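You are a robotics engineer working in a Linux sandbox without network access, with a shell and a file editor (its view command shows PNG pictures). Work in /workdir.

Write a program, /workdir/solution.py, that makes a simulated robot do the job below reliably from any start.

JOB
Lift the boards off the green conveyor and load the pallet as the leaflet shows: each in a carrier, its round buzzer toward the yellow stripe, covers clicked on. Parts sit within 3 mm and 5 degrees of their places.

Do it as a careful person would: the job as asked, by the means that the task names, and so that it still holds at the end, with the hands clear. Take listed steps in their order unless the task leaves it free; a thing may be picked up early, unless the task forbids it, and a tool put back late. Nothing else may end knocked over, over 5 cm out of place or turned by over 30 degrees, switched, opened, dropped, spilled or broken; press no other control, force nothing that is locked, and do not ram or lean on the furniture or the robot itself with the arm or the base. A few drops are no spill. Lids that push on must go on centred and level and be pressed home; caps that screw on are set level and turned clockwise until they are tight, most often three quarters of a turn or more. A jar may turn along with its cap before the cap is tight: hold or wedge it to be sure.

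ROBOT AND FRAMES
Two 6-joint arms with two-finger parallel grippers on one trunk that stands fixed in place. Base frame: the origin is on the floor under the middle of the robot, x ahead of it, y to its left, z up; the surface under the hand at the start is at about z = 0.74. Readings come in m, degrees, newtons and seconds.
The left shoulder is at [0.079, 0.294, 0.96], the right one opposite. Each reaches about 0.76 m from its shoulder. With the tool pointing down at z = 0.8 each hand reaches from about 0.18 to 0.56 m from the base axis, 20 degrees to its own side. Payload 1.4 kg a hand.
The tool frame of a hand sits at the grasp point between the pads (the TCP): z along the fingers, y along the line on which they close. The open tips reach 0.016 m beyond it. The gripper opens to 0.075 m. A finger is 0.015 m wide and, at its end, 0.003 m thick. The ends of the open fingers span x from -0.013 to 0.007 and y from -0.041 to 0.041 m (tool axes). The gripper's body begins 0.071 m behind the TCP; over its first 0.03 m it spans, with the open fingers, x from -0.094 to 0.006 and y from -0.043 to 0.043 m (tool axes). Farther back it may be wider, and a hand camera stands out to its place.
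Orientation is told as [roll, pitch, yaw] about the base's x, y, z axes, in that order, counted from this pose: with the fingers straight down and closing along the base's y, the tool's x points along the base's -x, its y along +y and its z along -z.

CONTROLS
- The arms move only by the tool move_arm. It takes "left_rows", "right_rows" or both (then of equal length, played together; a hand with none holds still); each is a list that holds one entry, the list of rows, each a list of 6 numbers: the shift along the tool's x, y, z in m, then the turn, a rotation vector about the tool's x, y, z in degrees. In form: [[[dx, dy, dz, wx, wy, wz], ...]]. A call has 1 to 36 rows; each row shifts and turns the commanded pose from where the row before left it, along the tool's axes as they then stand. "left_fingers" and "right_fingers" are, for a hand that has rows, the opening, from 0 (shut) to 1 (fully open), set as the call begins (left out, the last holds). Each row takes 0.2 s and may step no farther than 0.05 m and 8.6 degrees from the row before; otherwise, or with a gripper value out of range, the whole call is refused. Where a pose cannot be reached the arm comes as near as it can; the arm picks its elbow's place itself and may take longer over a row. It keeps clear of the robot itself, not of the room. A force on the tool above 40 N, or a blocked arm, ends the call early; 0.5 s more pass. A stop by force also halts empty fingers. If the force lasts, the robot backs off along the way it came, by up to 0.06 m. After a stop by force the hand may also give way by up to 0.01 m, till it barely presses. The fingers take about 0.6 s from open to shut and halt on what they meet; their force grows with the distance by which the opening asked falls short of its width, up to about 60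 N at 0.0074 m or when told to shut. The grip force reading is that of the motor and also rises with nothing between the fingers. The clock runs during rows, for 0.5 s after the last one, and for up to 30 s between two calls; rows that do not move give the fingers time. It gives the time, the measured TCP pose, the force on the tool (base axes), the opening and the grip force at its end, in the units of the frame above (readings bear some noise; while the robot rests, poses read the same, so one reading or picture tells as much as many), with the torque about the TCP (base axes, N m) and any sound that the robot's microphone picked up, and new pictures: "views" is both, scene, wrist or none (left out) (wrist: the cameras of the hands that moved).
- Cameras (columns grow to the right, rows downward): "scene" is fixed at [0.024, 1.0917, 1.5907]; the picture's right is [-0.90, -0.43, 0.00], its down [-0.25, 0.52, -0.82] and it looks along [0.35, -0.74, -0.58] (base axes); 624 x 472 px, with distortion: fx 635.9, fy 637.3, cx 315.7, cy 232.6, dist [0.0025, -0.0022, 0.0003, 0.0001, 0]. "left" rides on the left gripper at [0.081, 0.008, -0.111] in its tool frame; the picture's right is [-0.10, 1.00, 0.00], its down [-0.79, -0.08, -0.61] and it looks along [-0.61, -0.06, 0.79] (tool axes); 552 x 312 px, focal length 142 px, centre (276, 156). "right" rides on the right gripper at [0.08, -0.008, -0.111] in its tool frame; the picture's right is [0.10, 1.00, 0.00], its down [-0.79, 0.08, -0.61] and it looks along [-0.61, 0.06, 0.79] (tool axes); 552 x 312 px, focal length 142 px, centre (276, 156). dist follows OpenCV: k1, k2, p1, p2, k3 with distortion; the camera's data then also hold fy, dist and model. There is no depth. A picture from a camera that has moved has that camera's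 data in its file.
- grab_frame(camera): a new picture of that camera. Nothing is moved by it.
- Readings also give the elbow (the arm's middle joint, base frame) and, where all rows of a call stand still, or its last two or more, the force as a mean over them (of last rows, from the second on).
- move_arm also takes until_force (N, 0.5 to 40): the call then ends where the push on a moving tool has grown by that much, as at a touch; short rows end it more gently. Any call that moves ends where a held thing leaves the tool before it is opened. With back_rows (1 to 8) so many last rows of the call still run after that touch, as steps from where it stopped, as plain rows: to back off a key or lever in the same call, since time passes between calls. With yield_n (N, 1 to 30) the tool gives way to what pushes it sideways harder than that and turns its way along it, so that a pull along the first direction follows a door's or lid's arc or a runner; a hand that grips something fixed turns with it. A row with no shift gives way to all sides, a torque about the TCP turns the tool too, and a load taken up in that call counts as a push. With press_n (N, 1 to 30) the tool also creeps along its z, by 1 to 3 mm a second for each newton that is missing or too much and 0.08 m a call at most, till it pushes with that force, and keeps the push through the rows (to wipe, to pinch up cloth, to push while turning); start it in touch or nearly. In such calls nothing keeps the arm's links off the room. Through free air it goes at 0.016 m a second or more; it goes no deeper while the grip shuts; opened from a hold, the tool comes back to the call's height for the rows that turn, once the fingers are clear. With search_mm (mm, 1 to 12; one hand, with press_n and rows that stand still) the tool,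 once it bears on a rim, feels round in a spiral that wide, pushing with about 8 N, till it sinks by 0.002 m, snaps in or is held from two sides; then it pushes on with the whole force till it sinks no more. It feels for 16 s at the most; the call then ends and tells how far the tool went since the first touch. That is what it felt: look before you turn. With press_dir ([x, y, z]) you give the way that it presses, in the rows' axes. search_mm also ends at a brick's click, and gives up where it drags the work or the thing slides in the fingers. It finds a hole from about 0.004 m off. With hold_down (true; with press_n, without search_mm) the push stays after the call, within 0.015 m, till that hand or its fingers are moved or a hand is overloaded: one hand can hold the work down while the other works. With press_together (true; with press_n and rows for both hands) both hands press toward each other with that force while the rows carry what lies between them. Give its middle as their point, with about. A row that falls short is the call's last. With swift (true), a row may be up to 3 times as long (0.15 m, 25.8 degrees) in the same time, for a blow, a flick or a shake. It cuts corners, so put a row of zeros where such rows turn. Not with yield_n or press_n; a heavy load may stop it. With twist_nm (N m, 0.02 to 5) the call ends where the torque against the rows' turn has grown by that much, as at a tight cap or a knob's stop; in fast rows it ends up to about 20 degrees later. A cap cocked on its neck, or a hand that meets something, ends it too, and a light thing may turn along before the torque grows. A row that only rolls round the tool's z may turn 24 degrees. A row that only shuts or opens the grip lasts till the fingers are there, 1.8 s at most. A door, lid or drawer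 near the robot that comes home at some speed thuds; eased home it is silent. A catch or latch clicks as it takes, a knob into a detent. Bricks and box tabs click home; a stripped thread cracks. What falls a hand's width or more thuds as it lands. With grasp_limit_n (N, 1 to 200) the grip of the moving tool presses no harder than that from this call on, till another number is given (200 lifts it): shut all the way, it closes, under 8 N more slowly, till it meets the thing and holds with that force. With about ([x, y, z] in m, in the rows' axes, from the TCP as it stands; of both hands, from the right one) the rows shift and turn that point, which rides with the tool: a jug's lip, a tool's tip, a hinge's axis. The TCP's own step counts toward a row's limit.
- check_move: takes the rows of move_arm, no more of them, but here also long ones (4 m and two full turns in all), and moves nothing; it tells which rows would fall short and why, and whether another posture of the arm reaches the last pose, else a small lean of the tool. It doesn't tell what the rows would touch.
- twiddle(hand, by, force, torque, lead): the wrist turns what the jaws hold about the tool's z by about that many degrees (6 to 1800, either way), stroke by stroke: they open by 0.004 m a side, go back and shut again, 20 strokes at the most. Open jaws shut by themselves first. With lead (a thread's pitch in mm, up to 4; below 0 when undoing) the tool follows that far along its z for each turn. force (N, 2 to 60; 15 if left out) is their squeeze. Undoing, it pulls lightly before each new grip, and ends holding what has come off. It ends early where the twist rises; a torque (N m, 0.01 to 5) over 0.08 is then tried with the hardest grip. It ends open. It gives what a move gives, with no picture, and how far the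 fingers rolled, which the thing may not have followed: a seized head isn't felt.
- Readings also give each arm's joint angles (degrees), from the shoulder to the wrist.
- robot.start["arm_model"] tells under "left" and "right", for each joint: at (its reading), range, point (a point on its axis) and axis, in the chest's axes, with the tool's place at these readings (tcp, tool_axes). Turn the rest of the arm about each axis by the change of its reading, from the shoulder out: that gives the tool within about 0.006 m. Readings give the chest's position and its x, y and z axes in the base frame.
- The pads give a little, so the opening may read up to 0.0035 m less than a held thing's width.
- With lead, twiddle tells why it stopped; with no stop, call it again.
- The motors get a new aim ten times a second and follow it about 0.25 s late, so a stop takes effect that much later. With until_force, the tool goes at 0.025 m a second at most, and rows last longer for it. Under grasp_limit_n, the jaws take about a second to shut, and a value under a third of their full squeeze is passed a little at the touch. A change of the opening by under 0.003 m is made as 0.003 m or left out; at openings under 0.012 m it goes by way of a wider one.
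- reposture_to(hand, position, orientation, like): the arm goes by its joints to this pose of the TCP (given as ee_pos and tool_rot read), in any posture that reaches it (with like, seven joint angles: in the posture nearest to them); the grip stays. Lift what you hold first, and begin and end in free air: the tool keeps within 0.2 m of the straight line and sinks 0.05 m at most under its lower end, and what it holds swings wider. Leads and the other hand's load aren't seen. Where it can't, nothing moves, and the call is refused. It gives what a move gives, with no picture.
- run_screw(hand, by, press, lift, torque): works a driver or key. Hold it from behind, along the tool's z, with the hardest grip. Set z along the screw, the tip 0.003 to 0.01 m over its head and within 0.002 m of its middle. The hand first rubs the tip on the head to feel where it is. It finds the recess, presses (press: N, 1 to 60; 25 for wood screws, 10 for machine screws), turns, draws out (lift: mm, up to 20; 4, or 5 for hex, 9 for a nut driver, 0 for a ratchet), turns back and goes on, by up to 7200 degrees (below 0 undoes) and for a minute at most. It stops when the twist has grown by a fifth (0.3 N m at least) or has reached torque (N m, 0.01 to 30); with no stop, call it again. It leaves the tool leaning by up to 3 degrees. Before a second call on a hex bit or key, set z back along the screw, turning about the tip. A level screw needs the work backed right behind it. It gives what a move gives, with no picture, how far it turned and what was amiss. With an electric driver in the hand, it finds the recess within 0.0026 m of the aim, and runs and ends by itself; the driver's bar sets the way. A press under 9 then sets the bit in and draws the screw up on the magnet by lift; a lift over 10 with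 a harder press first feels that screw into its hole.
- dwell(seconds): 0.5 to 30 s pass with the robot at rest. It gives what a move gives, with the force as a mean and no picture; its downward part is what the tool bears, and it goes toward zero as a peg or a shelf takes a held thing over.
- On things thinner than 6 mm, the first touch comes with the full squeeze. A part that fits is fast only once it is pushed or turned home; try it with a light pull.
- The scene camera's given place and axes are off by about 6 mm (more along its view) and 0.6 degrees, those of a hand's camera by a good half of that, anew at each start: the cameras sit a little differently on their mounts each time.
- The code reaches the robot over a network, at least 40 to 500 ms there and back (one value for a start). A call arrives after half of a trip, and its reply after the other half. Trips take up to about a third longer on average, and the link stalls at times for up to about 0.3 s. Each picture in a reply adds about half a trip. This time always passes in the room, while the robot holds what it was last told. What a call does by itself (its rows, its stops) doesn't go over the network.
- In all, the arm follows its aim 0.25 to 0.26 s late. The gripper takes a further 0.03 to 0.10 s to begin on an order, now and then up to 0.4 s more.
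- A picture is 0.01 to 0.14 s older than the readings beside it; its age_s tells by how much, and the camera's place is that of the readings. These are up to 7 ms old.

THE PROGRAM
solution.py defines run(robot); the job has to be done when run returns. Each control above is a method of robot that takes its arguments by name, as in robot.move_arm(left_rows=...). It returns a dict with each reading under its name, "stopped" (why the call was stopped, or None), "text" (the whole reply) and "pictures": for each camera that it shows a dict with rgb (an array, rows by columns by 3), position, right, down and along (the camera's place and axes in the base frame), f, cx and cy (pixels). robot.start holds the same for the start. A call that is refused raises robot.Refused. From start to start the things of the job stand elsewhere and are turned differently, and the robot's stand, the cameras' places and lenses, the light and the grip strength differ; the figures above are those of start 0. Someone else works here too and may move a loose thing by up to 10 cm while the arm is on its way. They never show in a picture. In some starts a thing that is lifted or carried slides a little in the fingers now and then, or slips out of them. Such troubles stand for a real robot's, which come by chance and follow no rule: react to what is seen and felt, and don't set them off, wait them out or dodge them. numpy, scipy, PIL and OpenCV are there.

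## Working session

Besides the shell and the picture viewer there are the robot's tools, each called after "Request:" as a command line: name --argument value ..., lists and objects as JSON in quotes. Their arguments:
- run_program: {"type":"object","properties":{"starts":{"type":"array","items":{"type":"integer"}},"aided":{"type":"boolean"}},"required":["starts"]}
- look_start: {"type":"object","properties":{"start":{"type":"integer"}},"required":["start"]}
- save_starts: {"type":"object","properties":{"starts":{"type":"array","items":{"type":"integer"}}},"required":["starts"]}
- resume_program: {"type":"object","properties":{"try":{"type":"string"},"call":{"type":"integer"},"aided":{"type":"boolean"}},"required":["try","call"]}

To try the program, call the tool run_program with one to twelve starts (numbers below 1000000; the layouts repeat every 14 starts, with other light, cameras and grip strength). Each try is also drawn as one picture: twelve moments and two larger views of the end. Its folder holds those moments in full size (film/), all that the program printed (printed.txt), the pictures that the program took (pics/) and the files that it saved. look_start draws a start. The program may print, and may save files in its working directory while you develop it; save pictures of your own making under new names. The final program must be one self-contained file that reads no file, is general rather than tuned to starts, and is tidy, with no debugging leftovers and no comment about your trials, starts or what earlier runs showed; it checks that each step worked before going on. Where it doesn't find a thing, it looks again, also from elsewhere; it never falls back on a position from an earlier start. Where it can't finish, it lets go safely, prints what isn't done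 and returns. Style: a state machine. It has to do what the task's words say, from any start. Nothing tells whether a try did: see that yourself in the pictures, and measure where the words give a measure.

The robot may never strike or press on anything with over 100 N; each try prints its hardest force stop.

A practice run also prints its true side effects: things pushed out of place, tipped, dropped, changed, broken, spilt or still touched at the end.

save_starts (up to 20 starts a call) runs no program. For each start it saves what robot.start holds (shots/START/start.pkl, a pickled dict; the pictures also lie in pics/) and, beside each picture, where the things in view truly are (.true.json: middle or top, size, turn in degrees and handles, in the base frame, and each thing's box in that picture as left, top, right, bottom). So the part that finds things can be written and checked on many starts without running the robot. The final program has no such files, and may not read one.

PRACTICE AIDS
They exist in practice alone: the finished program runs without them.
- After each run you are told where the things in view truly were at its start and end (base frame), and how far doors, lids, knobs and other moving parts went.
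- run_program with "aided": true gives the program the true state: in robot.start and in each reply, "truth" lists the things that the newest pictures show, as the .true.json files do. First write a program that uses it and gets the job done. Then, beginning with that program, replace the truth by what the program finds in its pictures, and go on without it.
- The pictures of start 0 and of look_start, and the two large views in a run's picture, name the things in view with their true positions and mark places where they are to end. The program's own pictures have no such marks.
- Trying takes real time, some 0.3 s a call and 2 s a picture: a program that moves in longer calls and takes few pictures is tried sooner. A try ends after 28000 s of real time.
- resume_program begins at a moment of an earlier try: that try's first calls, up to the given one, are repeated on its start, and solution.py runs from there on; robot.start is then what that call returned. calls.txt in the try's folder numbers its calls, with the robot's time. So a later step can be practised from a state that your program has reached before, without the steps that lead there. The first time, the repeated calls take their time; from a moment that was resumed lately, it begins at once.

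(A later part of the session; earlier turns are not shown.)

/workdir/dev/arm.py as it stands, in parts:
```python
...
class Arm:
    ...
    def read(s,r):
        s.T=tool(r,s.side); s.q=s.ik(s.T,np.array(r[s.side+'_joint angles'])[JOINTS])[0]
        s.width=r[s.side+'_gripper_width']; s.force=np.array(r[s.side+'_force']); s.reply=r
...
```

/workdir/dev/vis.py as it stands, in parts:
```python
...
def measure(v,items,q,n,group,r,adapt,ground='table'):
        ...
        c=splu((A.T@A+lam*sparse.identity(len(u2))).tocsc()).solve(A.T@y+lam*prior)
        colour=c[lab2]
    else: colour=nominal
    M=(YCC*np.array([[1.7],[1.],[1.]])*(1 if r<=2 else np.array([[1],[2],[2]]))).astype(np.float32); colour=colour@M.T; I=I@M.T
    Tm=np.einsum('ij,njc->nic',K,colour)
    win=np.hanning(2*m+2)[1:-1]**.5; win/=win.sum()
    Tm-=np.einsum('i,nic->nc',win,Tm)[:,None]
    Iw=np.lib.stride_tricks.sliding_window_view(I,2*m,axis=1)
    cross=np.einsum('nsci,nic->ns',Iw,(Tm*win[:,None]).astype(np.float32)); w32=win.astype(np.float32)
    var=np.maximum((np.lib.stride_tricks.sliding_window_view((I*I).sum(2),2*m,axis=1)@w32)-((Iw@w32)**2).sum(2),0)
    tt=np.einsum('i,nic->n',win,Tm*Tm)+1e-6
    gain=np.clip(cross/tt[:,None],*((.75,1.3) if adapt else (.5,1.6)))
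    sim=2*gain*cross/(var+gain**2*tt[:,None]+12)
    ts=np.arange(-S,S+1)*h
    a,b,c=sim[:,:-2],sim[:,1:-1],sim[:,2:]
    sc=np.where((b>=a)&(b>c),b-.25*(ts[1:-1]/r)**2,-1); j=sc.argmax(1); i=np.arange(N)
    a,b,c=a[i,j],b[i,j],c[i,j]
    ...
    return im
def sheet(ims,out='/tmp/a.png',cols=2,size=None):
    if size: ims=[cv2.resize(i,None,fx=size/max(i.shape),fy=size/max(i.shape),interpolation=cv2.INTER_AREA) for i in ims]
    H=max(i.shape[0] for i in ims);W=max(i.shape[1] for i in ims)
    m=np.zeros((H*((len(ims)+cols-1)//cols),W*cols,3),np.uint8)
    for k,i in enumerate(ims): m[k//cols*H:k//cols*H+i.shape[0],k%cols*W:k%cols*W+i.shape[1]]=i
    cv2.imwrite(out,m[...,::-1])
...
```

```bash
mkdir -p /workdir/dev/src; cd /workdir/dev/src; cat > a_geo.py <<'E'
"""Load the board pallet: three carriers, then green, blue and green boards, then three covers.

Every part is found in the hand cameras' pictures by fitting a small solid model to it. A held
part and its place are measured in the same picture, so the arms' own errors drop out.

A part's frame has its origin under its middle, z up, and x along its length, pointing away from
the pallet's yellow stripe. Models are written in mm, all else in m.
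"""
import cv2
import numpy as np
from scipy import sparse
from scipy.sparse.linalg import splu
from scipy.spatial import ConvexHull
from scipy.spatial.transform import Rotation

MM = 0.001
DEG = np.pi / 180
TABLE_Z = 0.74
BELT_Z = 0.798


# ---------------------------------------------------------------- poses

DOWN = np.diag([-1.0, 1.0, -1.0])


def pose(position=(0, 0, 0), axes=np.eye(3)):
    T = np.eye(4)
    T[:3, :3], T[:3, 3] = axes, position
    return T


def euler(roll, pitch, yaw):
    return Rotation.from_euler("xyz", [roll, pitch, yaw], degrees=True).as_matrix()


def shift(x, y, z, yaw=0):
    """A pose from mm and degrees."""
    return pose(np.array([x, y, z]) * MM, euler(0, 0, yaw))


def inverse(T):
    return pose(-T[:3, :3].T @ T[:3, 3], T[:3, :3].T)


def apply(T, points):
    return np.asarray(points) @ T[:3, :3].T + T[:3, 3]


def moved(T, step):
    """T after a shift and a rotation vector in its own axes."""
    return T @ pose(step[:3], Rotation.from_rotvec(step[3:]).as_matrix())


def step_to(A, B):
    """The step that `moved` needs to get from A to B."""
    D = inverse(A) @ B
    return np.r_[D[:3, 3], Rotation.from_matrix(D[:3, :3]).as_rotvec()]


def offset(A, B):
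    """Where B lies as seen from A, in mm and degrees."""
    return step_to(A, B) / units(1, 1, 1, 1, 1, 1)


def units(*mm_and_degrees):
    return np.array(mm_and_degrees) * [MM, MM, MM, DEG, DEG, DEG]


def yaw_of(T):
    return np.arctan2(T[1, 0], T[0, 0]) / DEG


def levelled(T, z):
    return pose((T[0, 3], T[1, 3], z), euler(0, 0, yaw_of(T)))


def distance(A, B):
    return np.linalg.norm(A[:2, 3] - B[:2, 3])


def tool_at(x, y, z, tilt, yaw=0):
    """A tool pose whose fingers point down and, by `tilt` degrees, away from the robot."""
    return pose((x, y, z), euler(0, -tilt, yaw) @ DOWN)


E
cat > b_shapes.py <<'E'
# ---------------------------------------------------------------- models

# Colours of top faces, of flanks that face the part's middle, and of flanks that face outward.
PAINT = {
    "table": [(105, 120, 122)] * 3,
    "belt": [(38, 60, 40)] * 3,
    "finger": [(42, 40, 38)] * 3,
    "plate": [(62, 59, 55), (40, 40, 38), (40, 40, 38)],
    "yellow": [(215, 165, 25)] * 3,
    "guide": [(175, 160, 135), (130, 120, 100), (130, 120, 100)],
    "metal": [(135, 127, 108), (115, 108, 92), (85, 92, 86)],
    "orange": [(205, 90, 28), (160, 70, 28), (160, 70, 28)],
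    "clear": [(70, 92, 112)] * 3,
    "green": [(50, 105, 55)] * 3,
    "blue": [(40, 70, 130)] * 3,
    "plug": [(150, 130, 105), (95, 85, 65), (95, 85, 65)],
    "black": [(35, 33, 32)] * 3,
    "white": [(200, 195, 175)] * 3,
}


class Shape:
    """Convex solids, and those of their edges that a picture shows."""

    def __init__(self):
        self.solids = []
        self.edges = np.zeros((0, 2, 3))

    def line(self, points):
        points = np.array(points, float) * MM
        self.edges = np.r_[self.edges, np.stack([points[:-1], points[1:]], 1)]

    def solid(self, corners, paint):
        corners = np.array(corners, float) * MM
        planes = ConvexHull(corners).equations
        planes = planes[np.unique(planes.round(5), axis=0, return_index=True)[1]]
        outward = planes[:, :2] @ corners.mean(0)[:2] > 0.02
        kinds = np.where(np.abs(planes[:, 2]) > 0.5, 0, 1 + outward)
        self.solids.append((planes, corners, np.array(PAINT[paint], np.float32)[kinds], paint == "clear"))

    def prism(self, low, high, paint, edges="all"):
        self.solid(low + high, paint)
        if edges:
            self.line(high + high[:1])
        if edges == "all":
            self.line(low + low[:1])
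            for pair in zip(low, high):
                self.line(pair)

    def box(self, x, y, z, paint, edges="all"):
        corners = (x[0], y[0]), (x[1], y[0]), (x[1], y[1]), (x[0], y[1])
        self.prism(*[[(*c, h) for c in corners] for h in z], paint, edges)

    def rod(self, x, y, z, radius, paint, sides=10):
        angles = np.arange(sides) * 2 * np.pi / sides
        self.prism(*[[(x + radius * np.cos(a), y + radius * np.sin(a), h) for a in angles] for h in z], paint, "top")


CORNERS = ((-1, -1), (-1, 1), (1, -1), (1, 1))
SLOT_X, SLOT_PITCH, PLATE_TOP = 4.45, 104.55, 12


def pallet_shape():
    shape = Shape()
    shape.box((-67.8, 67.8), (-160, 160), (3.1, PLATE_TOP), "plate")
    shape.box((-66.2, -56.6), (-156.3, 156.3), (11, 12.2), "yellow", "top")
    profile = [(0, 12), (0, 18.2), (2.1, 21.5), (5.4, 21.5), (5.4, 12)]
    for y0 in (-SLOT_PITCH, 0, SLOT_PITCH):
        for a, b in CORNERS:
            shape.prism(*[[(SLOT_X + a * x, y0 + b * (34.8 + u), z) for u, z in profile] for x in (34.1, 56.4)], "guide")
            shape.prism(*[[(SLOT_X + a * (51.1 + u), y0 + b * y, z) for u, z in profile] for y in (17.9, 35.3)], "guide")
    return shape


def carrier_shape():
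    shape = Shape()
    shape.box((-50, 50), (-32.2, 32.2), (0, 2), "metal")
    for b in (-1, 1):
        shape.box((-50, 50), (b * 32.2, b * 34), (0, 26), "metal")
        shape.box((b * 48.2, b * 50), (-6.4, 6.4), (2, 24.1), "metal")
    for a, b in CORNERS:
        shape.rod(a * 42, b * 27.6, (2, 21.6), 4.4, "metal")
    return shape


def board_shape(colour):
    shape = Shape()
    shape.box((-47, 47), (-31, 31), (0, 1.6), colour)
    for a, b in CORNERS:
        shape.rod(a * 44.1, b * 28, (1, 1.7), 3, "white", 8)
        shape.rod(a * 44.1, b * 28, (1, 1.8), 1.4, "black", 5)
    shape.rod(-37, -12.4, (1.6, 11.15), 6.6, "black")
    for x, y in (((-33.6, 38.4), (-28.3, -21.4)), ((-36.2, 38.2), (20.5, 27.4)),
                 ((-43.25, -37.1), (-0.9, 6.9)), ((37.7, 44.1), (-5.9, 15.25))):
        shape.box(x, y, (1.6, 10.8), "plug")
    shape.box((-9, 3), (-6.9, 5.1), (1.6, 3.5), "black", None)
    shape.box((-7.85, 1.85), (-5.7, 4), (3.5, 3.6), "white", "top")
    for x, y, a, b in ((10.8, -9.1, 2.3, 2.3), (13.4, 5, 2.3, 2.3), (22.3, -6, 4.8, 2)):
        shape.box((x - a, x + a), (y - b, y + b), (1.6, 3), "black", "top")
    return shape


def cover_shape():
    shape = Shape()
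    shape.box((-53, 53), (-36.7, 36.7), (0, 21.5), "clear")
    shape.box((-26.3, 26.3), (-6.4, 6.4), (21.5, 35), "orange")
    return shape


def hand_shape(opening):
    """The gripper in the tool's frame, with the outlines of its fingers as edges."""
    shape = Shape()
    shape.box((-94, 8), (-70, 70), (-125, -64), "finger", None)
    pad = [(-42, 0.4, -40), (-18.2, 0.4, 1.4), (-5.1, 0.4, 15.8), (6.1, 0.4, 15.8)]
    back = [(6.1, 2.85, 15.8), (6.65, 7.5, -12), (6.7, 23.2, -49.9)]
    root = [(6.7, 0.4, -66), (6.7, 27, -66), (-57, 0.4, -66), (6.65, 0.4, -12)]
    for side in (-1, 1):
        def placed(points):
            return [(x, side * (opening / MM / 2 + y), z) for x, y, z in points]
        shape.line(placed(pad + back))
        shape.solid(placed(pad + back[:2] + root[3:]), "finger")
        shape.solid(placed(pad[:1] + back[1:] + root), "finger")
    return shape


E
cat > c_vision.py <<'E'
# ---------------------------------------------------------------- pictures

LUMA_CHROMA = np.array([[0.508, 0.998, 0.194], [-0.169, -0.331, 0.5], [0.5, -0.419, -0.081]], np.float32)
BLUR = 0.75
WIDE, NARROW = (8, 6, 4, 3, 2, 2, 1.5, 1.5), (3, 2, 1.5, 1.5)


class View:
    """A picture, the camera's pose, and the gripper as it stands in that picture."""

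    def __init__(self, picture, gains, camera, hand):
        self.rgb = (np.asarray(picture["rgb"])[..., :3] * gains).astype(np.float32)
        self.focal = picture["f"]
        self.centre = np.array([picture["cx"], picture["cy"]]) - 0.5
        self.size = np.array(self.rgb.shape[1::-1])
        self.camera = camera
        self.hand = hand

    def project(self, points):
        return points[..., :2] / np.maximum(points[..., 2:], MM) * self.focal + self.centre

    def inside(self, pixels):
        return ((pixels > 4) & (pixels < self.size - 5)).all(-1)

    def colours(self, pixels, blur=0):
        image = cv2.GaussianBlur(self.rgb, (0, 0), blur) if blur > 0.3 else self.rgb
        return cv2.remap(image, pixels.astype(np.float32), None, cv2.INTER_CUBIC, borderMode=cv2.BORDER_REPLICATE)


def cast(view, items, pixels, ground="table"):
    """Render (shape, pose in the camera) items at the pixels.

    Gives 1 / depth, a number for the faces that each ray meets (0: none), and the colour.
    """
    rays = ((pixels.reshape(-1, 2) - view.centre) / view.focal).T.astype(np.float32)
    count = rays.shape[1]
    near, face = np.zeros(count, np.float32), np.zeros(count, np.int64)
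    palette, veils, first = [np.array(PAINT[ground][:1], np.float32)], [], 1
    for shape, T in items:
        for planes, corners, colours, clear in shape.solids:
            corners = apply(T, corners)
            if corners[:, 2].min() > 2 * MM:
                flat = corners[:, :2] / corners[:, 2:]
                low, high = flat.min(0), flat.max(0)
                k = np.flatnonzero((rays[0] >= low[0]) & (rays[0] <= high[0]) & (rays[1] >= low[1]) & (rays[1] <= high[1]))
            else:
                k = np.arange(count)
            normals = planes[:, :3] @ T[:3, :3].T
            gaps = planes[:, 3] - normals @ T[:3, 3]
            front = np.flatnonzero(gaps > 0)
            if not len(k) or not len(front):
                continue
            slopes = (-normals / gaps[:, None]).astype(np.float32)
            nearness = slopes[:, :2] @ rays[:, k] + slopes[:, 2:]
            entry = nearness[front].min(0)
            hit = entry > np.maximum(nearness[gaps <= 0].max(0), near[k])
            met = first + front[nearness[front][:, hit].argmin(0)]
            if clear:
                veils.append((k[hit], entry[hit], met))
            else:
                near[k[hit]], face[k[hit]] = entry[hit], met
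            palette.append(colours)
            first += len(colours)
    colour = np.concatenate(palette)[face]
    for k, entry, met in veils:
        before = entry > near[k]
        face[k[before]] += met[before] * first
        colour[k[before]] += 0.5 * (np.array(PAINT["clear"][0]) - colour[k[before]])
    grid = pixels.shape[:-1]
    return near.reshape(grid), face.reshape(grid), colour.reshape(*grid, 3)


def edge_points(view, items, target, most):
    """Visible points on the edges of the target item, their normals in the picture, and their stretch of edge."""
    shape, T = target
    ends = apply(T, shape.edges)
    spans = view.project(ends[:, 1]) - view.project(ends[:, 0])
    lengths = np.linalg.norm(spans, axis=1)
    counts = np.where((ends[..., 2] > 0.01).all(1), np.minimum(lengths / 1.5 + 0.3, 300), 0).astype(int)
    edge = np.repeat(np.arange(len(counts)), counts)
    index = np.arange(len(edge)) - np.repeat(np.cumsum(counts) - counts, counts)
    points = shape.edges[edge, 0] + (shape.edges[edge, 1] - shape.edges[edge, 0]) * ((index + 0.5) / counts[edge])[:, None]
    seen = apply(T, points)
    k = np.flatnonzero(view.inside(view.project(seen)))
    if len(k):
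        k = k[cast(view, items, view.project(seen[k]))[0] * (seen[k, 2] - 0.4 * MM) < 1]
    if len(k) > most:
        k = k[np.linspace(0, len(k) - 1, most).astype(int)]
    along = spans[edge[k]] / lengths[edge[k], None]
    return points[k], np.c_[-along[:, 1], along[:, 0]], edge[k] * 40 + index[k] // 10


def learn_colours(face, stretch, nominal, kernel, observed, trust):
    """The colours of the faces that best explain the observed profiles; the ground may vary along an edge."""
    keys = np.where(face > 0, face, -1 - stretch[:, None])
    _, first, label = np.unique(keys, return_index=True, return_inverse=True)
    label = label.ravel()
    mixing = sparse.kron(sparse.identity(len(face)), kernel * (kernel > 0.004), format="csr") \
        @ sparse.csr_matrix((np.ones(len(label)), (np.arange(len(label)), label)))
    observed = observed.reshape(-1, 3)
    prior = nominal.reshape(-1, 3)[first]
    prior = prior * observed.mean(0) / (mixing @ prior).mean(0)
    system = splu((mixing.T @ mixing + trust * sparse.identity(len(first))).tocsc())
    return system.solve(mixing.T @ observed + trust * prior)[label].reshape(nominal.shape)


def edge_offsets(view, items, pixels, normals, stretch, reach, ground):
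    """Slide the rendered colour profile across each edge point by up to `reach` pixels.

    Gives the best offset, its weight, and the weight that a perfect match would have.
    """
    pitch = 0.25 if reach <= 2 else 0.5
    soften = max(0, reach / 5 - 0.3)
    sigma = np.hypot(BLUR, soften)
    half, pad, slide = (int(round(x / pitch)) for x in (2 * sigma + 0.5, 2 * sigma, reach))

    def across(n):
        return pixels[:, None] + ((np.arange(-n, n) + 0.5) * pitch)[:, None] * normals[:, None]

    _, face, colour = cast(view, items, across(half + pad), ground)
    seen = view.colours(across(half + slide), soften)
    kernel = np.exp(-0.5 * ((np.arange(2 * half)[:, None] + pad - np.arange(2 * (half + pad))) * pitch / sigma) ** 2)
    kernel /= kernel.sum(1, keepdims=True)
    if reach <= 3:
        every = int(0.5 / pitch)
        colour = learn_colours(face, stretch, colour, kernel[::every], seen[:, slide:slide + 2 * half:every],
                               0.3 if reach <= 2 else 3)
    space = LUMA_CHROMA * np.array([[1], [1], [1]] if reach <= 2 else [[1], [2], [2]], np.float32)
    colour, seen = colour @ space.T, seen @ space.T
    window = np.sqrt(np.hanning(2 * half + 2)[1:-1]).astype(np.float32)
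    window /= window.sum()
    profile = kernel @ colour
    profile -= (window @ profile)[:, None]
    windows = np.lib.stride_tricks.sliding_window_view(seen, 2 * half, axis=1)
    cross = np.einsum("nsci,nic->ns", windows, (profile * window[:, None]).astype(np.float32))
    spread = np.maximum((windows ** 2 @ window - (windows @ window) ** 2).sum(2), 0)
    energy = (profile ** 2).sum(2) @ window + 1e-6
    gain = np.clip(cross / energy[:, None], *((0.75, 1.3) if reach <= 3 else (0.5, 1.6)))
    match = 2 * gain * cross / (spread + gain ** 2 * energy[:, None] + 12)
    offsets = np.arange(1 - slide, slide) * pitch
    before, peak, after = match[:, :-2], match[:, 1:-1], match[:, 2:]
    score = np.where((peak >= before) & (peak > after), peak - 0.25 * (offsets / reach) ** 2, -1)
    best = np.arange(len(pixels)), score.argmax(1)
    before, peak, after = before[best], peak[best], after[best]
    found = offsets[best[1]] + 0.5 * pitch * (before - after) / np.minimum(before - 2 * peak + after, -1e-6)
    jump = ((colour[:, half + pad] - colour[:, half + pad - 1]) ** 2).sum(1)
    possible = jump / (jump + 625) * energy / (energy + 40)
    weight = possible * np.where(score[best] > 0, np.clip((peak - 0.4) / 0.5, 0, 1) ** 2, 0)
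    return np.where(weight > 0, found, 0), weight, possible


def fit(view, group, T, sigmas, others=(), reaches=WIDE, ground="table", prior=None):
    """Refine the pose in the camera of a rigid group of (shape, pose in the group) items.

    Gives the pose, and the share of the expected edges that the picture shows there.
    """
    prior = T if prior is None else prior
    stiffness = 1 / np.square(sigmas)
    for reach in reaches:
        targets = [(shape, T @ place) for shape, place in group]
        items = targets + list(others)
        found = [edge_points(view, items, target, 700 if reach <= 2 else 400) for target in targets]
        points = np.concatenate([apply(place, p) for (_, place), (p, _, _) in zip(group, found)])
        normals = np.concatenate([n for _, n, _ in found])
        stretch = np.concatenate([s * len(group) + i for i, (_, _, s) in enumerate(found)])
        if len(points) < 20:
            return T, 0.0
        pixels = view.project(apply(T, points))
        offsets, weight, possible = edge_offsets(view, items, pixels, normals, stretch, reach, ground)
        aim = (pixels * normals).sum(1) + offsets
        for scale in (0.7, 0.5, 0.3, 0.3):
            seen = apply(T, points)
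            miss = aim - (view.project(seen) * normals).sum(1)
            slope = normals * view.focal / seen[:, 2:]
            slope = np.c_[slope, -(slope * seen[:, :2]).sum(1) / seen[:, 2]] @ T[:3, :3]
            J = np.c_[slope, np.cross(points, slope)]
            w = weight / (1 + (miss / (scale * reach)) ** 2) ** 2
            T = moved(T, np.linalg.solve(J.T @ (J * w[:, None]) + np.diag(stiffness),
                                         J.T @ (w * miss) + step_to(T, prior) * stiffness))
    return T, float((weight * (np.abs(miss) < 0.5)).sum() / (possible.sum() + 5))


def tones(rgb):
    """Colour features that shade and glare change little."""
    r, g, b = np.moveaxis(np.log(np.maximum(rgb, 0) + 8), -1, 0)
    return np.stack([np.arcsinh(4 * (r - b + 0.14)), np.arcsinh(4 * (2 * g - r - b)) * 0.7, 0.5 * (r + g + b)], -1).astype(np.float32)


def search(view, shape, centre, span, yaws, ground, most):
    """Likely level poses of a shape within `span` of the pose `centre`, best first.

    The picture is turned into a map and compared with the shape as rendered at each yaw.
    """
    cell, eye = 2.5 * MM, inverse(view.camera)
    corners = np.concatenate([solid[1] for solid in shape.solids])
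    size = np.abs(corners).max(0)
    half = int(np.hypot(size[0], size[1]) / cell) + 5

    def grid(n):
        x, y = np.mgrid[-n:n + 1, -n:n + 1] * cell
        return np.stack([x, y, np.full_like(x, 0.6 * size[2])], -1)

    pixels = view.project(apply(eye, grid(half + int(span / cell)) + centre[:3, 3]))
    valid = (view.inside(pixels) & (cast(view, [view.hand], pixels)[1] == 0)).astype(np.float32)
    bare = tones(np.array(PAINT[ground][0]))
    chart = (tones(view.colours(pixels)) - bare) * valid[..., None]
    patch = view.project(apply(eye, grid(half) + centre[:3, 3]))
    scores = []
    for yaw in yaws:
        turn = euler(0, 0, yaw)
        mask = (np.abs(grid(half) @ turn)[..., :2] < size[:2] + 9 * MM).all(-1).astype(np.float32)
        model = cv2.GaussianBlur(cast(view, [(shape, eye @ pose(centre[:3, 3], turn))], patch, ground)[2], (0, 0), 1)
        model = (tones(model) - bare) * mask[..., None]
        energy = (model ** 2).sum(2)
        cross = cv2.matchTemplate(chart, model, cv2.TM_CCORR)
        total = cv2.matchTemplate((chart ** 2).sum(2), mask, cv2.TM_CCORR) + cv2.matchTemplate(valid, energy, cv2.TM_CCORR)
        scores.append(2 * cross / (total + 0.15 * energy.sum()))
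    scores = np.array(scores)
    found = []
    while len(found) < most and scores.max() > 0.4:
        k, i, j = np.unravel_index(scores.argmax(), scores.shape)
        place = centre[:3, 3] + np.array([i - scores.shape[1] // 2, j - scores.shape[2] // 2, 0]) * cell
        found.append((pose(place, euler(0, 0, yaws[k])), float(scores.max())))
        scores[:, max(i - 16, 0):i + 17, max(j - 16, 0):j + 17] = 0
    return found


E
cd ..; cat > dbg.py <<'E'
import numpy as np, cv2, pickle, glob
np.set_printoptions(precision=2,suppress=True,linewidth=200)
def build(parts=None):
    import types
    src=''.join(open(f).read() for f in sorted(glob.glob('/workdir/dev/src/*.py')) if parts is None or f.split('/')[-1][0] in parts)
    open('/tmp/main_built.py','w').write(src)
    m=types.ModuleType('main'); exec(compile(src,'/tmp/main_built.py','exec'),m.__dict__); return m
def things(r):
    th=r.get('truth') or []; return th['things'] if isinstance(th,dict) else th
def draw(m,v,items,others=(),scale=3,box='auto',gamma=.8,pad=8):
    im=cv2.resize((255*(v.rgb.clip(0,255)/255)**gamma).astype(np.uint8),None,fx=scale,fy=scale,interpolation=cv2.INTER_CUBIC); Q=[]
    for i,it in enumerate(items):
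        p=m.edge_points(v,list(items)+list(others),it,9999)[0]
        q=(v.project(m.apply(it[1],p))+.5)*scale-.5; Q.append(q)
        for x,y in q.round().astype(int): im[y:y+1+(scale>3),x:x+1+(scale>3)]=[(255,0,0),(255,0,255),(0,255,0),(0,255,255)][i%4]
    q=np.vstack(Q) if Q else []
    if box=='auto':
        if len(q): lo=np.maximum(q.min(0)-pad*scale,0).astype(int); hi=(q.max(0)+pad*scale).astype(int); im=im[lo[1]:hi[1],lo[0]:hi[0]]
    elif box: im=im[box[1]*scale:box[3]*scale,box[0]*scale:box[2]*scale]
    return im
def sheet(ims,out='/tmp/a.png',cols=2,size=None):
    if size: ims=[cv2.resize(i,None,fx=min(size/i.shape[1],size*.8/i.shape[0]),fy=min(size/i.shape[1],size*.8/i.shape[0]),interpolation=cv2.INTER_AREA) for i in ims]
    H=max(i.shape[0] for i in ims);W=max(i.shape[1] for i in ims)
    m=np.zeros((H*((len(ims)+cols-1)//cols),W*cols,3),np.uint8)
    for k,i in enumerate(ims): m[k//cols*H:k//cols*H+i.shape[0],k%cols*W:k%cols*W+i.shape[1]]=i
    cv2.imwrite(out,m[...,::-1])
E
cat > t21.py <<'E'
from dbg import *
import time,sys
m=build('abc'); globals().update({k:v for k,v in vars(m).items() if k[0]!='_'})
def load(s): return pickle.load(open(glob.glob(f'../runs/00[78]_start{s}/log.pkl')[0],'rb'))
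def cam(p): return pose(p['position'],Rotation.from_matrix(np.array([p['right'],p['down'],p['along']]).T).as_matrix())
mounts=pickle.load(open('mounts.pkl','rb'))
SH=dict(pallet=pallet_shape(),carrier=carrier_shape(),green=board_shape('green'),blue=board_shape('blue'),cover=cover_shape())
def views(s):
    log=load(s); gains={}; th={}
    for n,k,r in log:
        for t in things(r): th[(t['name'],round(t['centre'][0],2),round(t['centre'][1],2))]=t
    for n,k,r in log:
        if 'tag' not in r: continue
        (h,p),=r['pictures'].items()
        if h not in gains: gains[h]=np.array(PAINT['table'][0])/np.median(p['rgb'][70:125,170:380],(0,1))
        if r['tag']!='finger': yield r['tag'],h,View(p,gains[h],cam(p),(hand_shape(.075),inverse(mounts[s,h]))),list(th.values())
if __name__=='__main__':
  for s in range(14):
    out=[]
    for tag,h,v,th in views(s):
        for kind in(['green','blue'] if tag=='board' else [tag]):
            c,span,yaws,g=dict(pallet=(shift(430,0,740),.15,np.arange(-42,43,6),'table'),carrier=(shift(500,-350,740),.25,np.arange(-90,90,12),'table'),cover=(shift(590,0,740),.25,np.arange(-90,90,12),'table'),green=(shift(520,380,798),.2,np.arange(-48,49,8),'belt'),blue=(shift(520,380,798),.2,np.arange(-48,49,8),'belt'))[kind]
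            t0=time.time(); f=search(v,SH[kind],c,span,yaws,g,4 if kind!='pallet' else 1); dt=time.time()-t0; o=''
            for T,sc in f:
                T2,q=fit(v,[(SH[kind],np.eye(4))],inverse(v.camera)@T,units(20,20,10,3,3,10),[v.hand],ground=g)
                t=min(th,key=lambda t:np.hypot(*(np.array(t['centre'][:2])-T[:2,3]))); ok=kind in t['name'] and np.hypot(*(np.array(t['centre'][:2])-T[:2,3]))<.045
                o+=f" {'' if ok else '!'}{sc*100:.0f}/{q*100:.0f}"+('' if not ok or abs(yaw_of(v.camera@T2)-t['yaw']-90)<8 else 'Y')
            out.append(kind[:3]+o)
    print(s,' | '.join(out))
E
time python3 t21.py
```

```text
0 gre 60/60 56/76 !51/55 !50/6 | blu 69/54 !59/41 !58/23 !58/29 | pal 84/94 | cov 82/81 77/79 74/57 !47/11 | car !84/71 83/77 81/53 75/24Y | car 81/76 74/89 !74/55 !72/54 | pal 80/92 | cov 75/79 74/61 !58/68 !42/23
1 gre 72/75 55/57 !54/68 !53/71 | blu 75/54 !58/39 !57/40 !57/54 | pal 86/92 | cov 82/63 79/78 79/77 !45/12 | car 88/79 88/68 85/78 !72/29 | car 87/77 82/80 !66/25 64/50 | pal 85/94 | cov 82/88 80/73 73/82 !45/2
2 gre 62/68 60/60 !50/7 !47/4 | blu 72/55 !58/48 !57/44 !57/32 | pal 87/93 | cov 79/68 74/74 74/63 !43/11 | car 86/61 82/64 81/83 !77/72 | car 83/50 82/54 80/81 !73/61 | pal 85/92 | cov 84/84 82/61 79/70 !44/7
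3 gre 65/75 61/49 !52/72 !50/8 | blu 73/55 !59/38 !58/42 !58/42 | pal 87/92 | cov 86/71 86/79 69/70 !46/6 | car 87/59 86/39 81/80 !71/61 | car 81/85 !77/42 77/90 !74/55 | pal 82/91 | cov 83/60 81/75 61/76 !45/6
4 gre 61/63 59/67 !50/4 !49/33 | blu 74/57 !58/40 !57/33 !57/22 | pal 85/93 | cov 82/73 82/82 76/62 !42/9 | car 87/73 86/60 85/73 72/15Y | car 86/82 83/80 77/69 !72/45 | pal 87/94 | cov 83/74 80/58 75/77 !44/8
5 gre 54/65 !51/6 !51/11 !49/23 | blu 73/50 !58/22 !58/52 !58/39 | pal 86/90 | cov 79/84 73/82 69/71 !42/16 | car 82/53 80/73 80/65 !70/76 | car 82/45 79/80 76/69 !70/47 | pal 81/89 | cov 82/68 81/88 70/82 !43/37
6 gre 65/72 64/59 !50/53 !49/10 | blu 72/56 !58/23 !57/42 !57/43 | pal 82/92 | cov 77/74 76/62 71/77 !51/9 | car 84/66 82/80 !76/62 76/68 | car 78/83 !72/35 !72/41 !70/35 | pal 83/89 | cov 79/87 79/71 77/81
7 gre 54/65 !50/9 49/53 !48/18 | blu 73/43 !59/26 !58/21 !58/29 | pal 83/88 | cov 85/71 79/78 79/67 !52/15 | car 81/59 81/72 78/70 !77/69 | car 82/71 !71/44 !70/58 !56/44 | pal 84/87 | cov 85/72 81/72 76/67 !44/3
8 gre 66/68 63/57 !51/3 !49/68 | blu 71/58 !58/21 !57/56 !57/33 | pal 86/91 | cov 83/79 82/68 72/64 !44/12 | car 89/87 85/74 83/83 !72/43 | car 86/70 85/84 81/83 72/20 | pal 84/89 | cov 80/61 79/79 75/72 !44/8
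9 gre 63/55 59/71 !53/11 !48/13 | blu 74/59 !58/27 !58/31 !58/27 | pal 88/94 | cov 78/76 73/66 69/59 !41/2 | car 86/48 79/68 78/85 !76/59 | car 78/83 !75/40 !75/50 74/91 | pal 80/94 | cov 84/72 83/71 71/70 !45/3
10 gre !52/10 !52/73 !50/7 !50/13 | blu 67/54 !58/42 !58/39 !57/25 | pal 84/94 | cov 79/80 79/60 73/58 !44/7 | car 87/84 87/75 81/81 !71/33 | car 86/81 85/61 !68/22 !67/20 | pal 81/94 | cov 82/84 81/70 78/81 !46/32
11 gre 62/59 57/67 !50/9 !49/8 | blu 72/56 !58/21 !58/38 !58/45 | pal 82/93 | cov 86/69 82/74 78/66 !44/6 | car 90/71 87/84 80/50 !77/60 | car 88/74 !70/12 !70/48 68/47 | pal 84/88 | cov 83/65 82/86 73/72 !43/2
12 gre 63/61 62/70 !51/10 !50/70 | blu 76/57 !58/24 !58/22 !58/44 | pal 83/93 | cov 83/70 77/81 75/72 !45/5 | car 86/83 84/84 84/75 !68/74 | car 84/84 82/73 !70/54 63/89 | pal 85/91 | cov 85/82 82/76 77/75 !42/3
13 gre 63/73 54/59 !52/10 !51/10 | blu 71/51 !58/45 !58/31 !58/38 | pal 88/93 | cov 86/84 82/65 70/78 !47/12 | car 87/46 83/61 83/79 !64/17 | car 82/52 81/43 !67/36 !62/24 | pal 84/90 | cov 83/72 82/78 64/79 !43/3
real	0m31.937s
user	0m31.898s
sys	0m0.138s
```

```bash
cd /workdir/dev; cat > t22.py <<'E'
from t21 import *
m2=build('abc'); names=list(m2.PAINT)
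for i,k in enumerate(names): m2.PAINT[k]=[(i,j,0) for j in range(3)]
m2.PAINT['clear']=[(0,0,200)]*3
S2=dict(pallet=m2.pallet_shape(),carrier=m2.carrier_shape(),green=m2.board_shape('green'),blue=m2.board_shape('blue'),cover=m2.cover_shape())
acc={}
def add(v,kind,T,g,s):
    uv=np.stack(np.meshgrid(np.arange(552.),np.arange(312.)),-1)
    _,face,col=m2.cast(v,[(S2[kind],T),(m2.hand_shape(.075),v.hand[1])],uv,g)
    code=(col[...,0]*2*100+col[...,1]*2*10+(col[...,2]>0)).astype(np.float32)
    own=cv2.dilate((m2.cast(v,[(S2[kind],T)],uv,g)[1]>0).astype(np.uint8),np.ones((9,9)))>0
    ok=(cv2.erode(code,np.ones((3,3)))==cv2.dilate(code,np.ones((3,3))))&own
    for c in np.unique(code[ok]):
        c=int(c); px=v.rgb[ok&(code==c)]
        key=(names[c//200],c%100//20) if c%10==0 else ('veil',c)
        if len(px)>5: acc.setdefault(key,[]).append(px.mean(0))
for s in range(14):
    for tag,h,v,th in views(s):
        for t in th:
            kind=[k for k in SH if k in t['name'] and (k!='pallet' or 1)][0]
            if kind!=tag and not(tag=='board' and kind in('green','blue')): continue
            g='belt' if tag=='board' else 'table'
            f=search(v,SH[kind],pose(t['centre'][:2]+[t['foot_top_z'][0]]),.03,[t['yaw']+90],g,1)
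            if not f: continue
            T,q=fit(v,[(SH[kind],np.eye(4))],inverse(v.camera)@f[0][0],units(20,20,10,3,3,10),[v.hand],ground=g)
            if q>.5: add(v,kind,T,g,s)
for k,a in acc.items(): print(k,len(a),np.median(a,0).round(),np.percentile(np.array(a)[:,1],[5,95]).round())
E
python3 t22.py
```

```text
Traceback (most recent call last):
  File "/workdir/dev/t22.py", line 20, in <module>
    kind=[k for k in SH if k in t['name'] and (k!='pallet' or 1)][0]
         ~~~~~~~~~~~~~~~~~~~~~~~~~~~~~~~~~~~~~~~~~~~~~~~~~~~~~~~~^^^
IndexError: list index out of range
```

```bash
cd /workdir/dev; sed -i "s/kind=\[k for k in SH if k in t\['name'\] and (k!='pallet' or 1)\]\[0\]/kind=([k for k in SH if k in t['name']]+[print(t) if s==0 and tag=='board' else 0])[0]/" t22.py; python3 t22.py
```

```text
{'name': 'board pallet', 'centre': [0.449, -0.02, 0.751], 'size': [0.32, 0.136, 0.022], 'yaw': -91.0, 'tilt': 0, 'foot_top_z': [0.74, 0.762]}
{'name': 'aluminium board carrier', 'centre': [0.562, -0.252, 0.753], 'size': [0.068, 0.1, 0.026], 'yaw': -84.0, 'tilt': 0, 'foot_top_z': [0.74, 0.766]}
{'name': 'aluminium board carrier', 'centre': [0.431, -0.288, 0.753], 'size': [0.068, 0.1, 0.026], 'yaw': -82.0, 'tilt': 0, 'foot_top_z': [0.74, 0.766]}
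{'name': 'aluminium board carrier', 'centre': [0.392, -0.46, 0.753], 'size': [0.068, 0.1, 0.026], 'yaw': -100.0, 'tilt': 0, 'foot_top_z': [0.74, 0.766]}
{'name': 'green controller board', 'centre': [0.512, 0.374, 0.805], 'size': [0.062, 0.094, 0.013], 'yaw': -87.0, 'tilt': 0, 'foot_top_z': [0.798, 0.811]}
{'name': 'blue controller board', 'centre': [0.519, 0.475, 0.805], 'size': [0.062, 0.094, 0.013], 'yaw': -100.0, 'tilt': 0, 'foot_top_z': [0.798, 0.811]}
{'name': 'green controller board', 'centre': [0.513, 0.293, 0.805], 'size': [0.062, 0.094, 0.013], 'yaw': -88.0, 'tilt': 0, 'foot_top_z': [0.798, 0.811]}
{'name': 'transit cover', 'centre': [0.594, 0.119, 0.758], 'size': [0.073, 0.106, 0.036], 'yaw': -98.0, 'tilt': 0, 'foot_top_z': [0.74, 0.776]}
{'name': 'transit cover', 'centre': [0.599, 0.001, 0.758], 'size': [0.073, 0.106, 0.036], 'yaw': -98.0, 'tilt': 0, 'foot_top_z': [0.74, 0.776]}
{'name': 'transit cover', 'centre': [0.595, -0.144, 0.758], 'size': [0.073, 0.106, 0.036], 'yaw': -90.0, 'tilt': 0, 'foot_top_z': [0.74, 0.776]}
{'name': 'leaflet', 'centre': [0.788, -0.013, 0.873], 'size': [0.42, 0.193, 0.265], 'yaw': -92.0, 'tilt': 0, 'foot_top_z': [0.74, 1.005]}
('belt', 0) 40 [41. 51. 38.] [42. 66.]
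('green', 0) 28 [60. 83. 58.] [75. 92.]
('plug', 0) 40 [103.  89.  71.] [ 79. 110.]
('plug', 1) 40 [92. 81. 64.] [59. 96.]
('black', 0) 40 [40. 38. 34.] [34. 51.]
('white', 0) 40 [135. 128. 115.] [103. 169.]
('blue', 0) 12 [ 69.  89. 112.] [82. 98.]
('black', 2) 10 [11. 21. 35.] [12. 31.]
('table', 0) 181 [ 94. 107. 109.] [ 89. 133.]
('plate', 0) 28 [61. 59. 56.] [51. 69.]
('yellow', 0) 28 [195. 159.  45.] [137. 184.]
('guide', 0) 28 [171. 161. 138.] [145. 190.]
('guide', 2) 3 [88. 77. 60.] [77. 88.]
('veil', 1) 83 [ 84.  97. 105.] [ 84. 114.]
('orange', 0) 83 [187. 102.  42.] [ 74. 126.]
('orange', 1) 83 [123.  63.  26.] [51. 80.]
('metal', 0) 70 [144. 137. 121.] [111. 162.]
('metal', 2) 61 [83. 87. 82.] [ 46. 121.]
('metal', 1) 68 [95. 90. 78.] [ 74. 110.]
('black', 1) 2 [17. 19. 10.] [16. 22.]
('plug', 2) 6 [73. 68. 66.] [ 58. 117.]
```

```bash
cd /workdir/dev; python3 - <<'E'
import re
p='src/b_shapes.py'; s=open(p).read()
a=s.index('PAINT = {'); b=s.index('class Shape')
s=s[:a]+'''PAINT = {
    "table": [(102, 116, 118)] * 3,
    "belt": [(41, 52, 38)] * 3,
    "finger": [(42, 40, 38)] * 3,
    "plate": [(62, 60, 57), (40, 40, 38), (40, 40, 38)],
    "yellow": [(200, 160, 40)] * 3,
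    "guide": [(172, 161, 138), (105, 95, 78), (105, 95, 78)],
    "metal": [(144, 137, 121), (100, 95, 82), (83, 87, 82)],
    "orange": [(190, 100, 40), (125, 64, 26), (125, 64, 26)],
    "clear": [(72, 88, 106)] * 3,
    "green": [(56, 88, 56)] * 3,
    "blue": [(58, 84, 118)] * 3,
    "plug": [(120, 105, 85), (88, 78, 62), (88, 78, 62)],
    "black": [(40, 38, 34), (20, 20, 20), (20, 20, 20)],
    "white": [(165, 160, 145)] * 3,
}


'''+s[b:]
open(p,'w').write(s)
p='src/c_vision.py'; s=open(p).read()
a=s.index('        model = (tones(model) - bare)'); b=s.index('    scores = np.array(scores)')
s=s[:a]+'''        model = tones(model) * mask[..., None]
        count = slide(valid, mask) + 1e-3
        chart_sum = np.stack([slide(chart[..., i], mask) for i in range(3)])
        model_sum = np.stack([slide(valid, model[..., i]) for i in range(3)])
        shared = (chart_sum * model_sum).sum(0) / count
        total = slide((chart ** 2).sum(2), mask) + slide(valid, (model ** 2).sum(2)) - 2 * shared
        missing = (1.05 - count / mask.sum()) * model[mask > 0].var(0).sum() * mask.sum()
        scores.append(2 * (slide(chart, model) - shared) / (total + missing))
'''+s[b:]
s=s.replace('''    bare = tones(np.array(PAINT[ground][0]))
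    chart = (tones(view.colours(pixels)) - bare) * valid[..., None]
''','''    chart = tones(view.colours(pixels)) * valid[..., None]
''').replace('''    pixels = view.project(apply(eye, grid(half + int''','''    def slide(image, template):
        return cv2.matchTemplate(image, template, cv2.TM_CCORR)

    pixels = view.project(apply(eye, grid(half + int''').replace('scores.max() > 0.4','scores.max() > 0.2').replace('0.5 * (r + g + b)','0.33 * (r + g + b)')
open(p,'w').write(s)
E
time python3 t21.py
```

```text
0 gre 49/61 43/75 | blu 58/54 !28/31 !27/10 !27/15 | pal 78/94 | cov 89/80 83/78 80/56 !39/13 | car 64/78 !61/71 58/60 53/15Y | car 59/76 55/90 !46/60 44/40Y | pal 60/92 | cov 80/78 80/61 !61/68 41/24
1 gre 65/76 36/61 | blu 71/54 !27/15 !27/22 !24/20 | pal 74/93 | cov 88/64 85/78 84/77 !32/9 | car 83/64 81/79 75/81 39/40Y | car 81/78 72/82 36/52 !33/41 | pal 74/93 | cov 88/87 85/73 78/82 36/3Y
2 gre 56/68 52/60 !24/39 | blu 62/55 !33/43 !28/22 !28/15 | pal 83/93 | cov 85/68 81/74 77/63 43/32 | car 73/63 69/73 68/83 !47/66 | car 69/81 68/51 66/84 !45/51 | pal 78/93 | cov 90/84 87/59 86/70 38/29
3 gre 57/75 49/49 30/50Y !23/50 | blu 65/55 !32/45 !29/8 !25/13 | pal 84/92 | cov 92/79 91/70 77/70 !34/7 | car 82/66 76/55 63/79 !39/66 | car 68/82 54/91 !40/65 !38/46 | pal 69/92 | cov 89/59 88/74 67/76 31/34
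4 gre 54/63 53/68 | blu 67/57 !37/15 !31/36 !29/18 | pal 75/93 | cov 90/70 89/81 82/62 38/33 | car 75/73 72/75 !66/76 52/14Y | car 75/82 63/80 54/72 !44/45 | pal 85/94 | cov 88/72 85/58 79/75 38/31
5 gre 50/65 32/51 | blu 67/50 !27/18 !27/29 !26/13 | pal 80/90 | cov 86/83 79/82 75/71 !30/17 | car 63/70 63/68 62/49 41/20Y | car 63/79 62/70 57/91 !41/58 | pal 67/89 | cov 87/88 87/68 75/83 32/31
6 gre 57/72 55/59 | blu 64/57 !27/12 !25/28 !22/9 | pal 72/92 | cov 84/72 81/72 76/77 !40/13 | car 74/65 71/80 61/73 !48/73 | car 67/83 48/91 47/80 !46/42 | pal 78/89 | cov 86/87 85/81 84/71 !40/7
7 gre 47/65 38/52 !23/24 | blu 68/43 !34/14 !29/17 !26/26 | pal 72/88 | cov 91/72 86/76 83/68 !40/16 | car 73/71 66/49 64/70 !46/60 | car 78/80 !44/36 36/81 !31/49 | pal 77/86 | cov 92/72 88/72 80/68 !33/32
8 gre 58/68 53/56 !25/20 | blu 64/58 !30/40 !28/23 !24/16 | pal 80/91 | cov 89/79 88/68 76/66 41/9 | car 84/86 82/74 72/83 !41/56 | car 82/84 72/73 68/83 !45/45 | pal 75/90 | cov 87/77 86/61 83/72 !34/32
9 gre 58/54 53/71 | blu 68/60 !36/49 !30/28 !24/16 | pal 84/94 | cov 84/75 77/66 75/58 42/26 | car 76/66 !68/69 67/85 !56/75 | car 70/83 55/90 !52/50 !38/42 | pal 67/94 | cov 91/72 89/70 80/71 !34/31
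10 gre 35/72 31/55 !24/34 | blu 55/53 !34/40 !27/16 !25/35 | pal 71/94 | cov 85/79 85/58 78/59 !36/10 | car 81/84 80/74 69/79 38/16Y | car 77/87 77/86 !41/41 29/26Y | pal 69/94 | cov 89/84 86/70 84/81 38/35
11 gre 54/59 46/67 !25/35 !22/50 | blu 65/56 !26/17 !26/13 !26/10 | pal 70/92 | cov 92/69 89/74 82/66 34/22 | car 87/72 79/84 59/51 !55/62 | car 86/74 !45/49 43/91 !30/10 | pal 76/89 | cov 89/66 88/87 78/70 38/39
12 gre 57/70 56/61 | blu 68/57 !32/22 !31/39 !27/9 | pal 70/93 | cov 88/71 82/81 79/72 41/47 | car 83/84 76/75 75/84 !38/30 | car 79/84 70/75 42/86 !35/62 | pal 80/90 | cov 91/82 87/75 83/75 !41/22
13 gre 58/73 43/59 25/34 | blu 63/51 !34/21 !27/38 !21/20 | pal 83/93 | cov 93/84 88/65 77/78 !44/11 | car 80/49 75/82 73/80 !40/58 | car 70/80 63/68 !40/36 33/86 | pal 80/90 | cov 90/79 90/70 72/79 38/32
real	0m51.236s
user	0m50.684s
sys	0m0.065s
```

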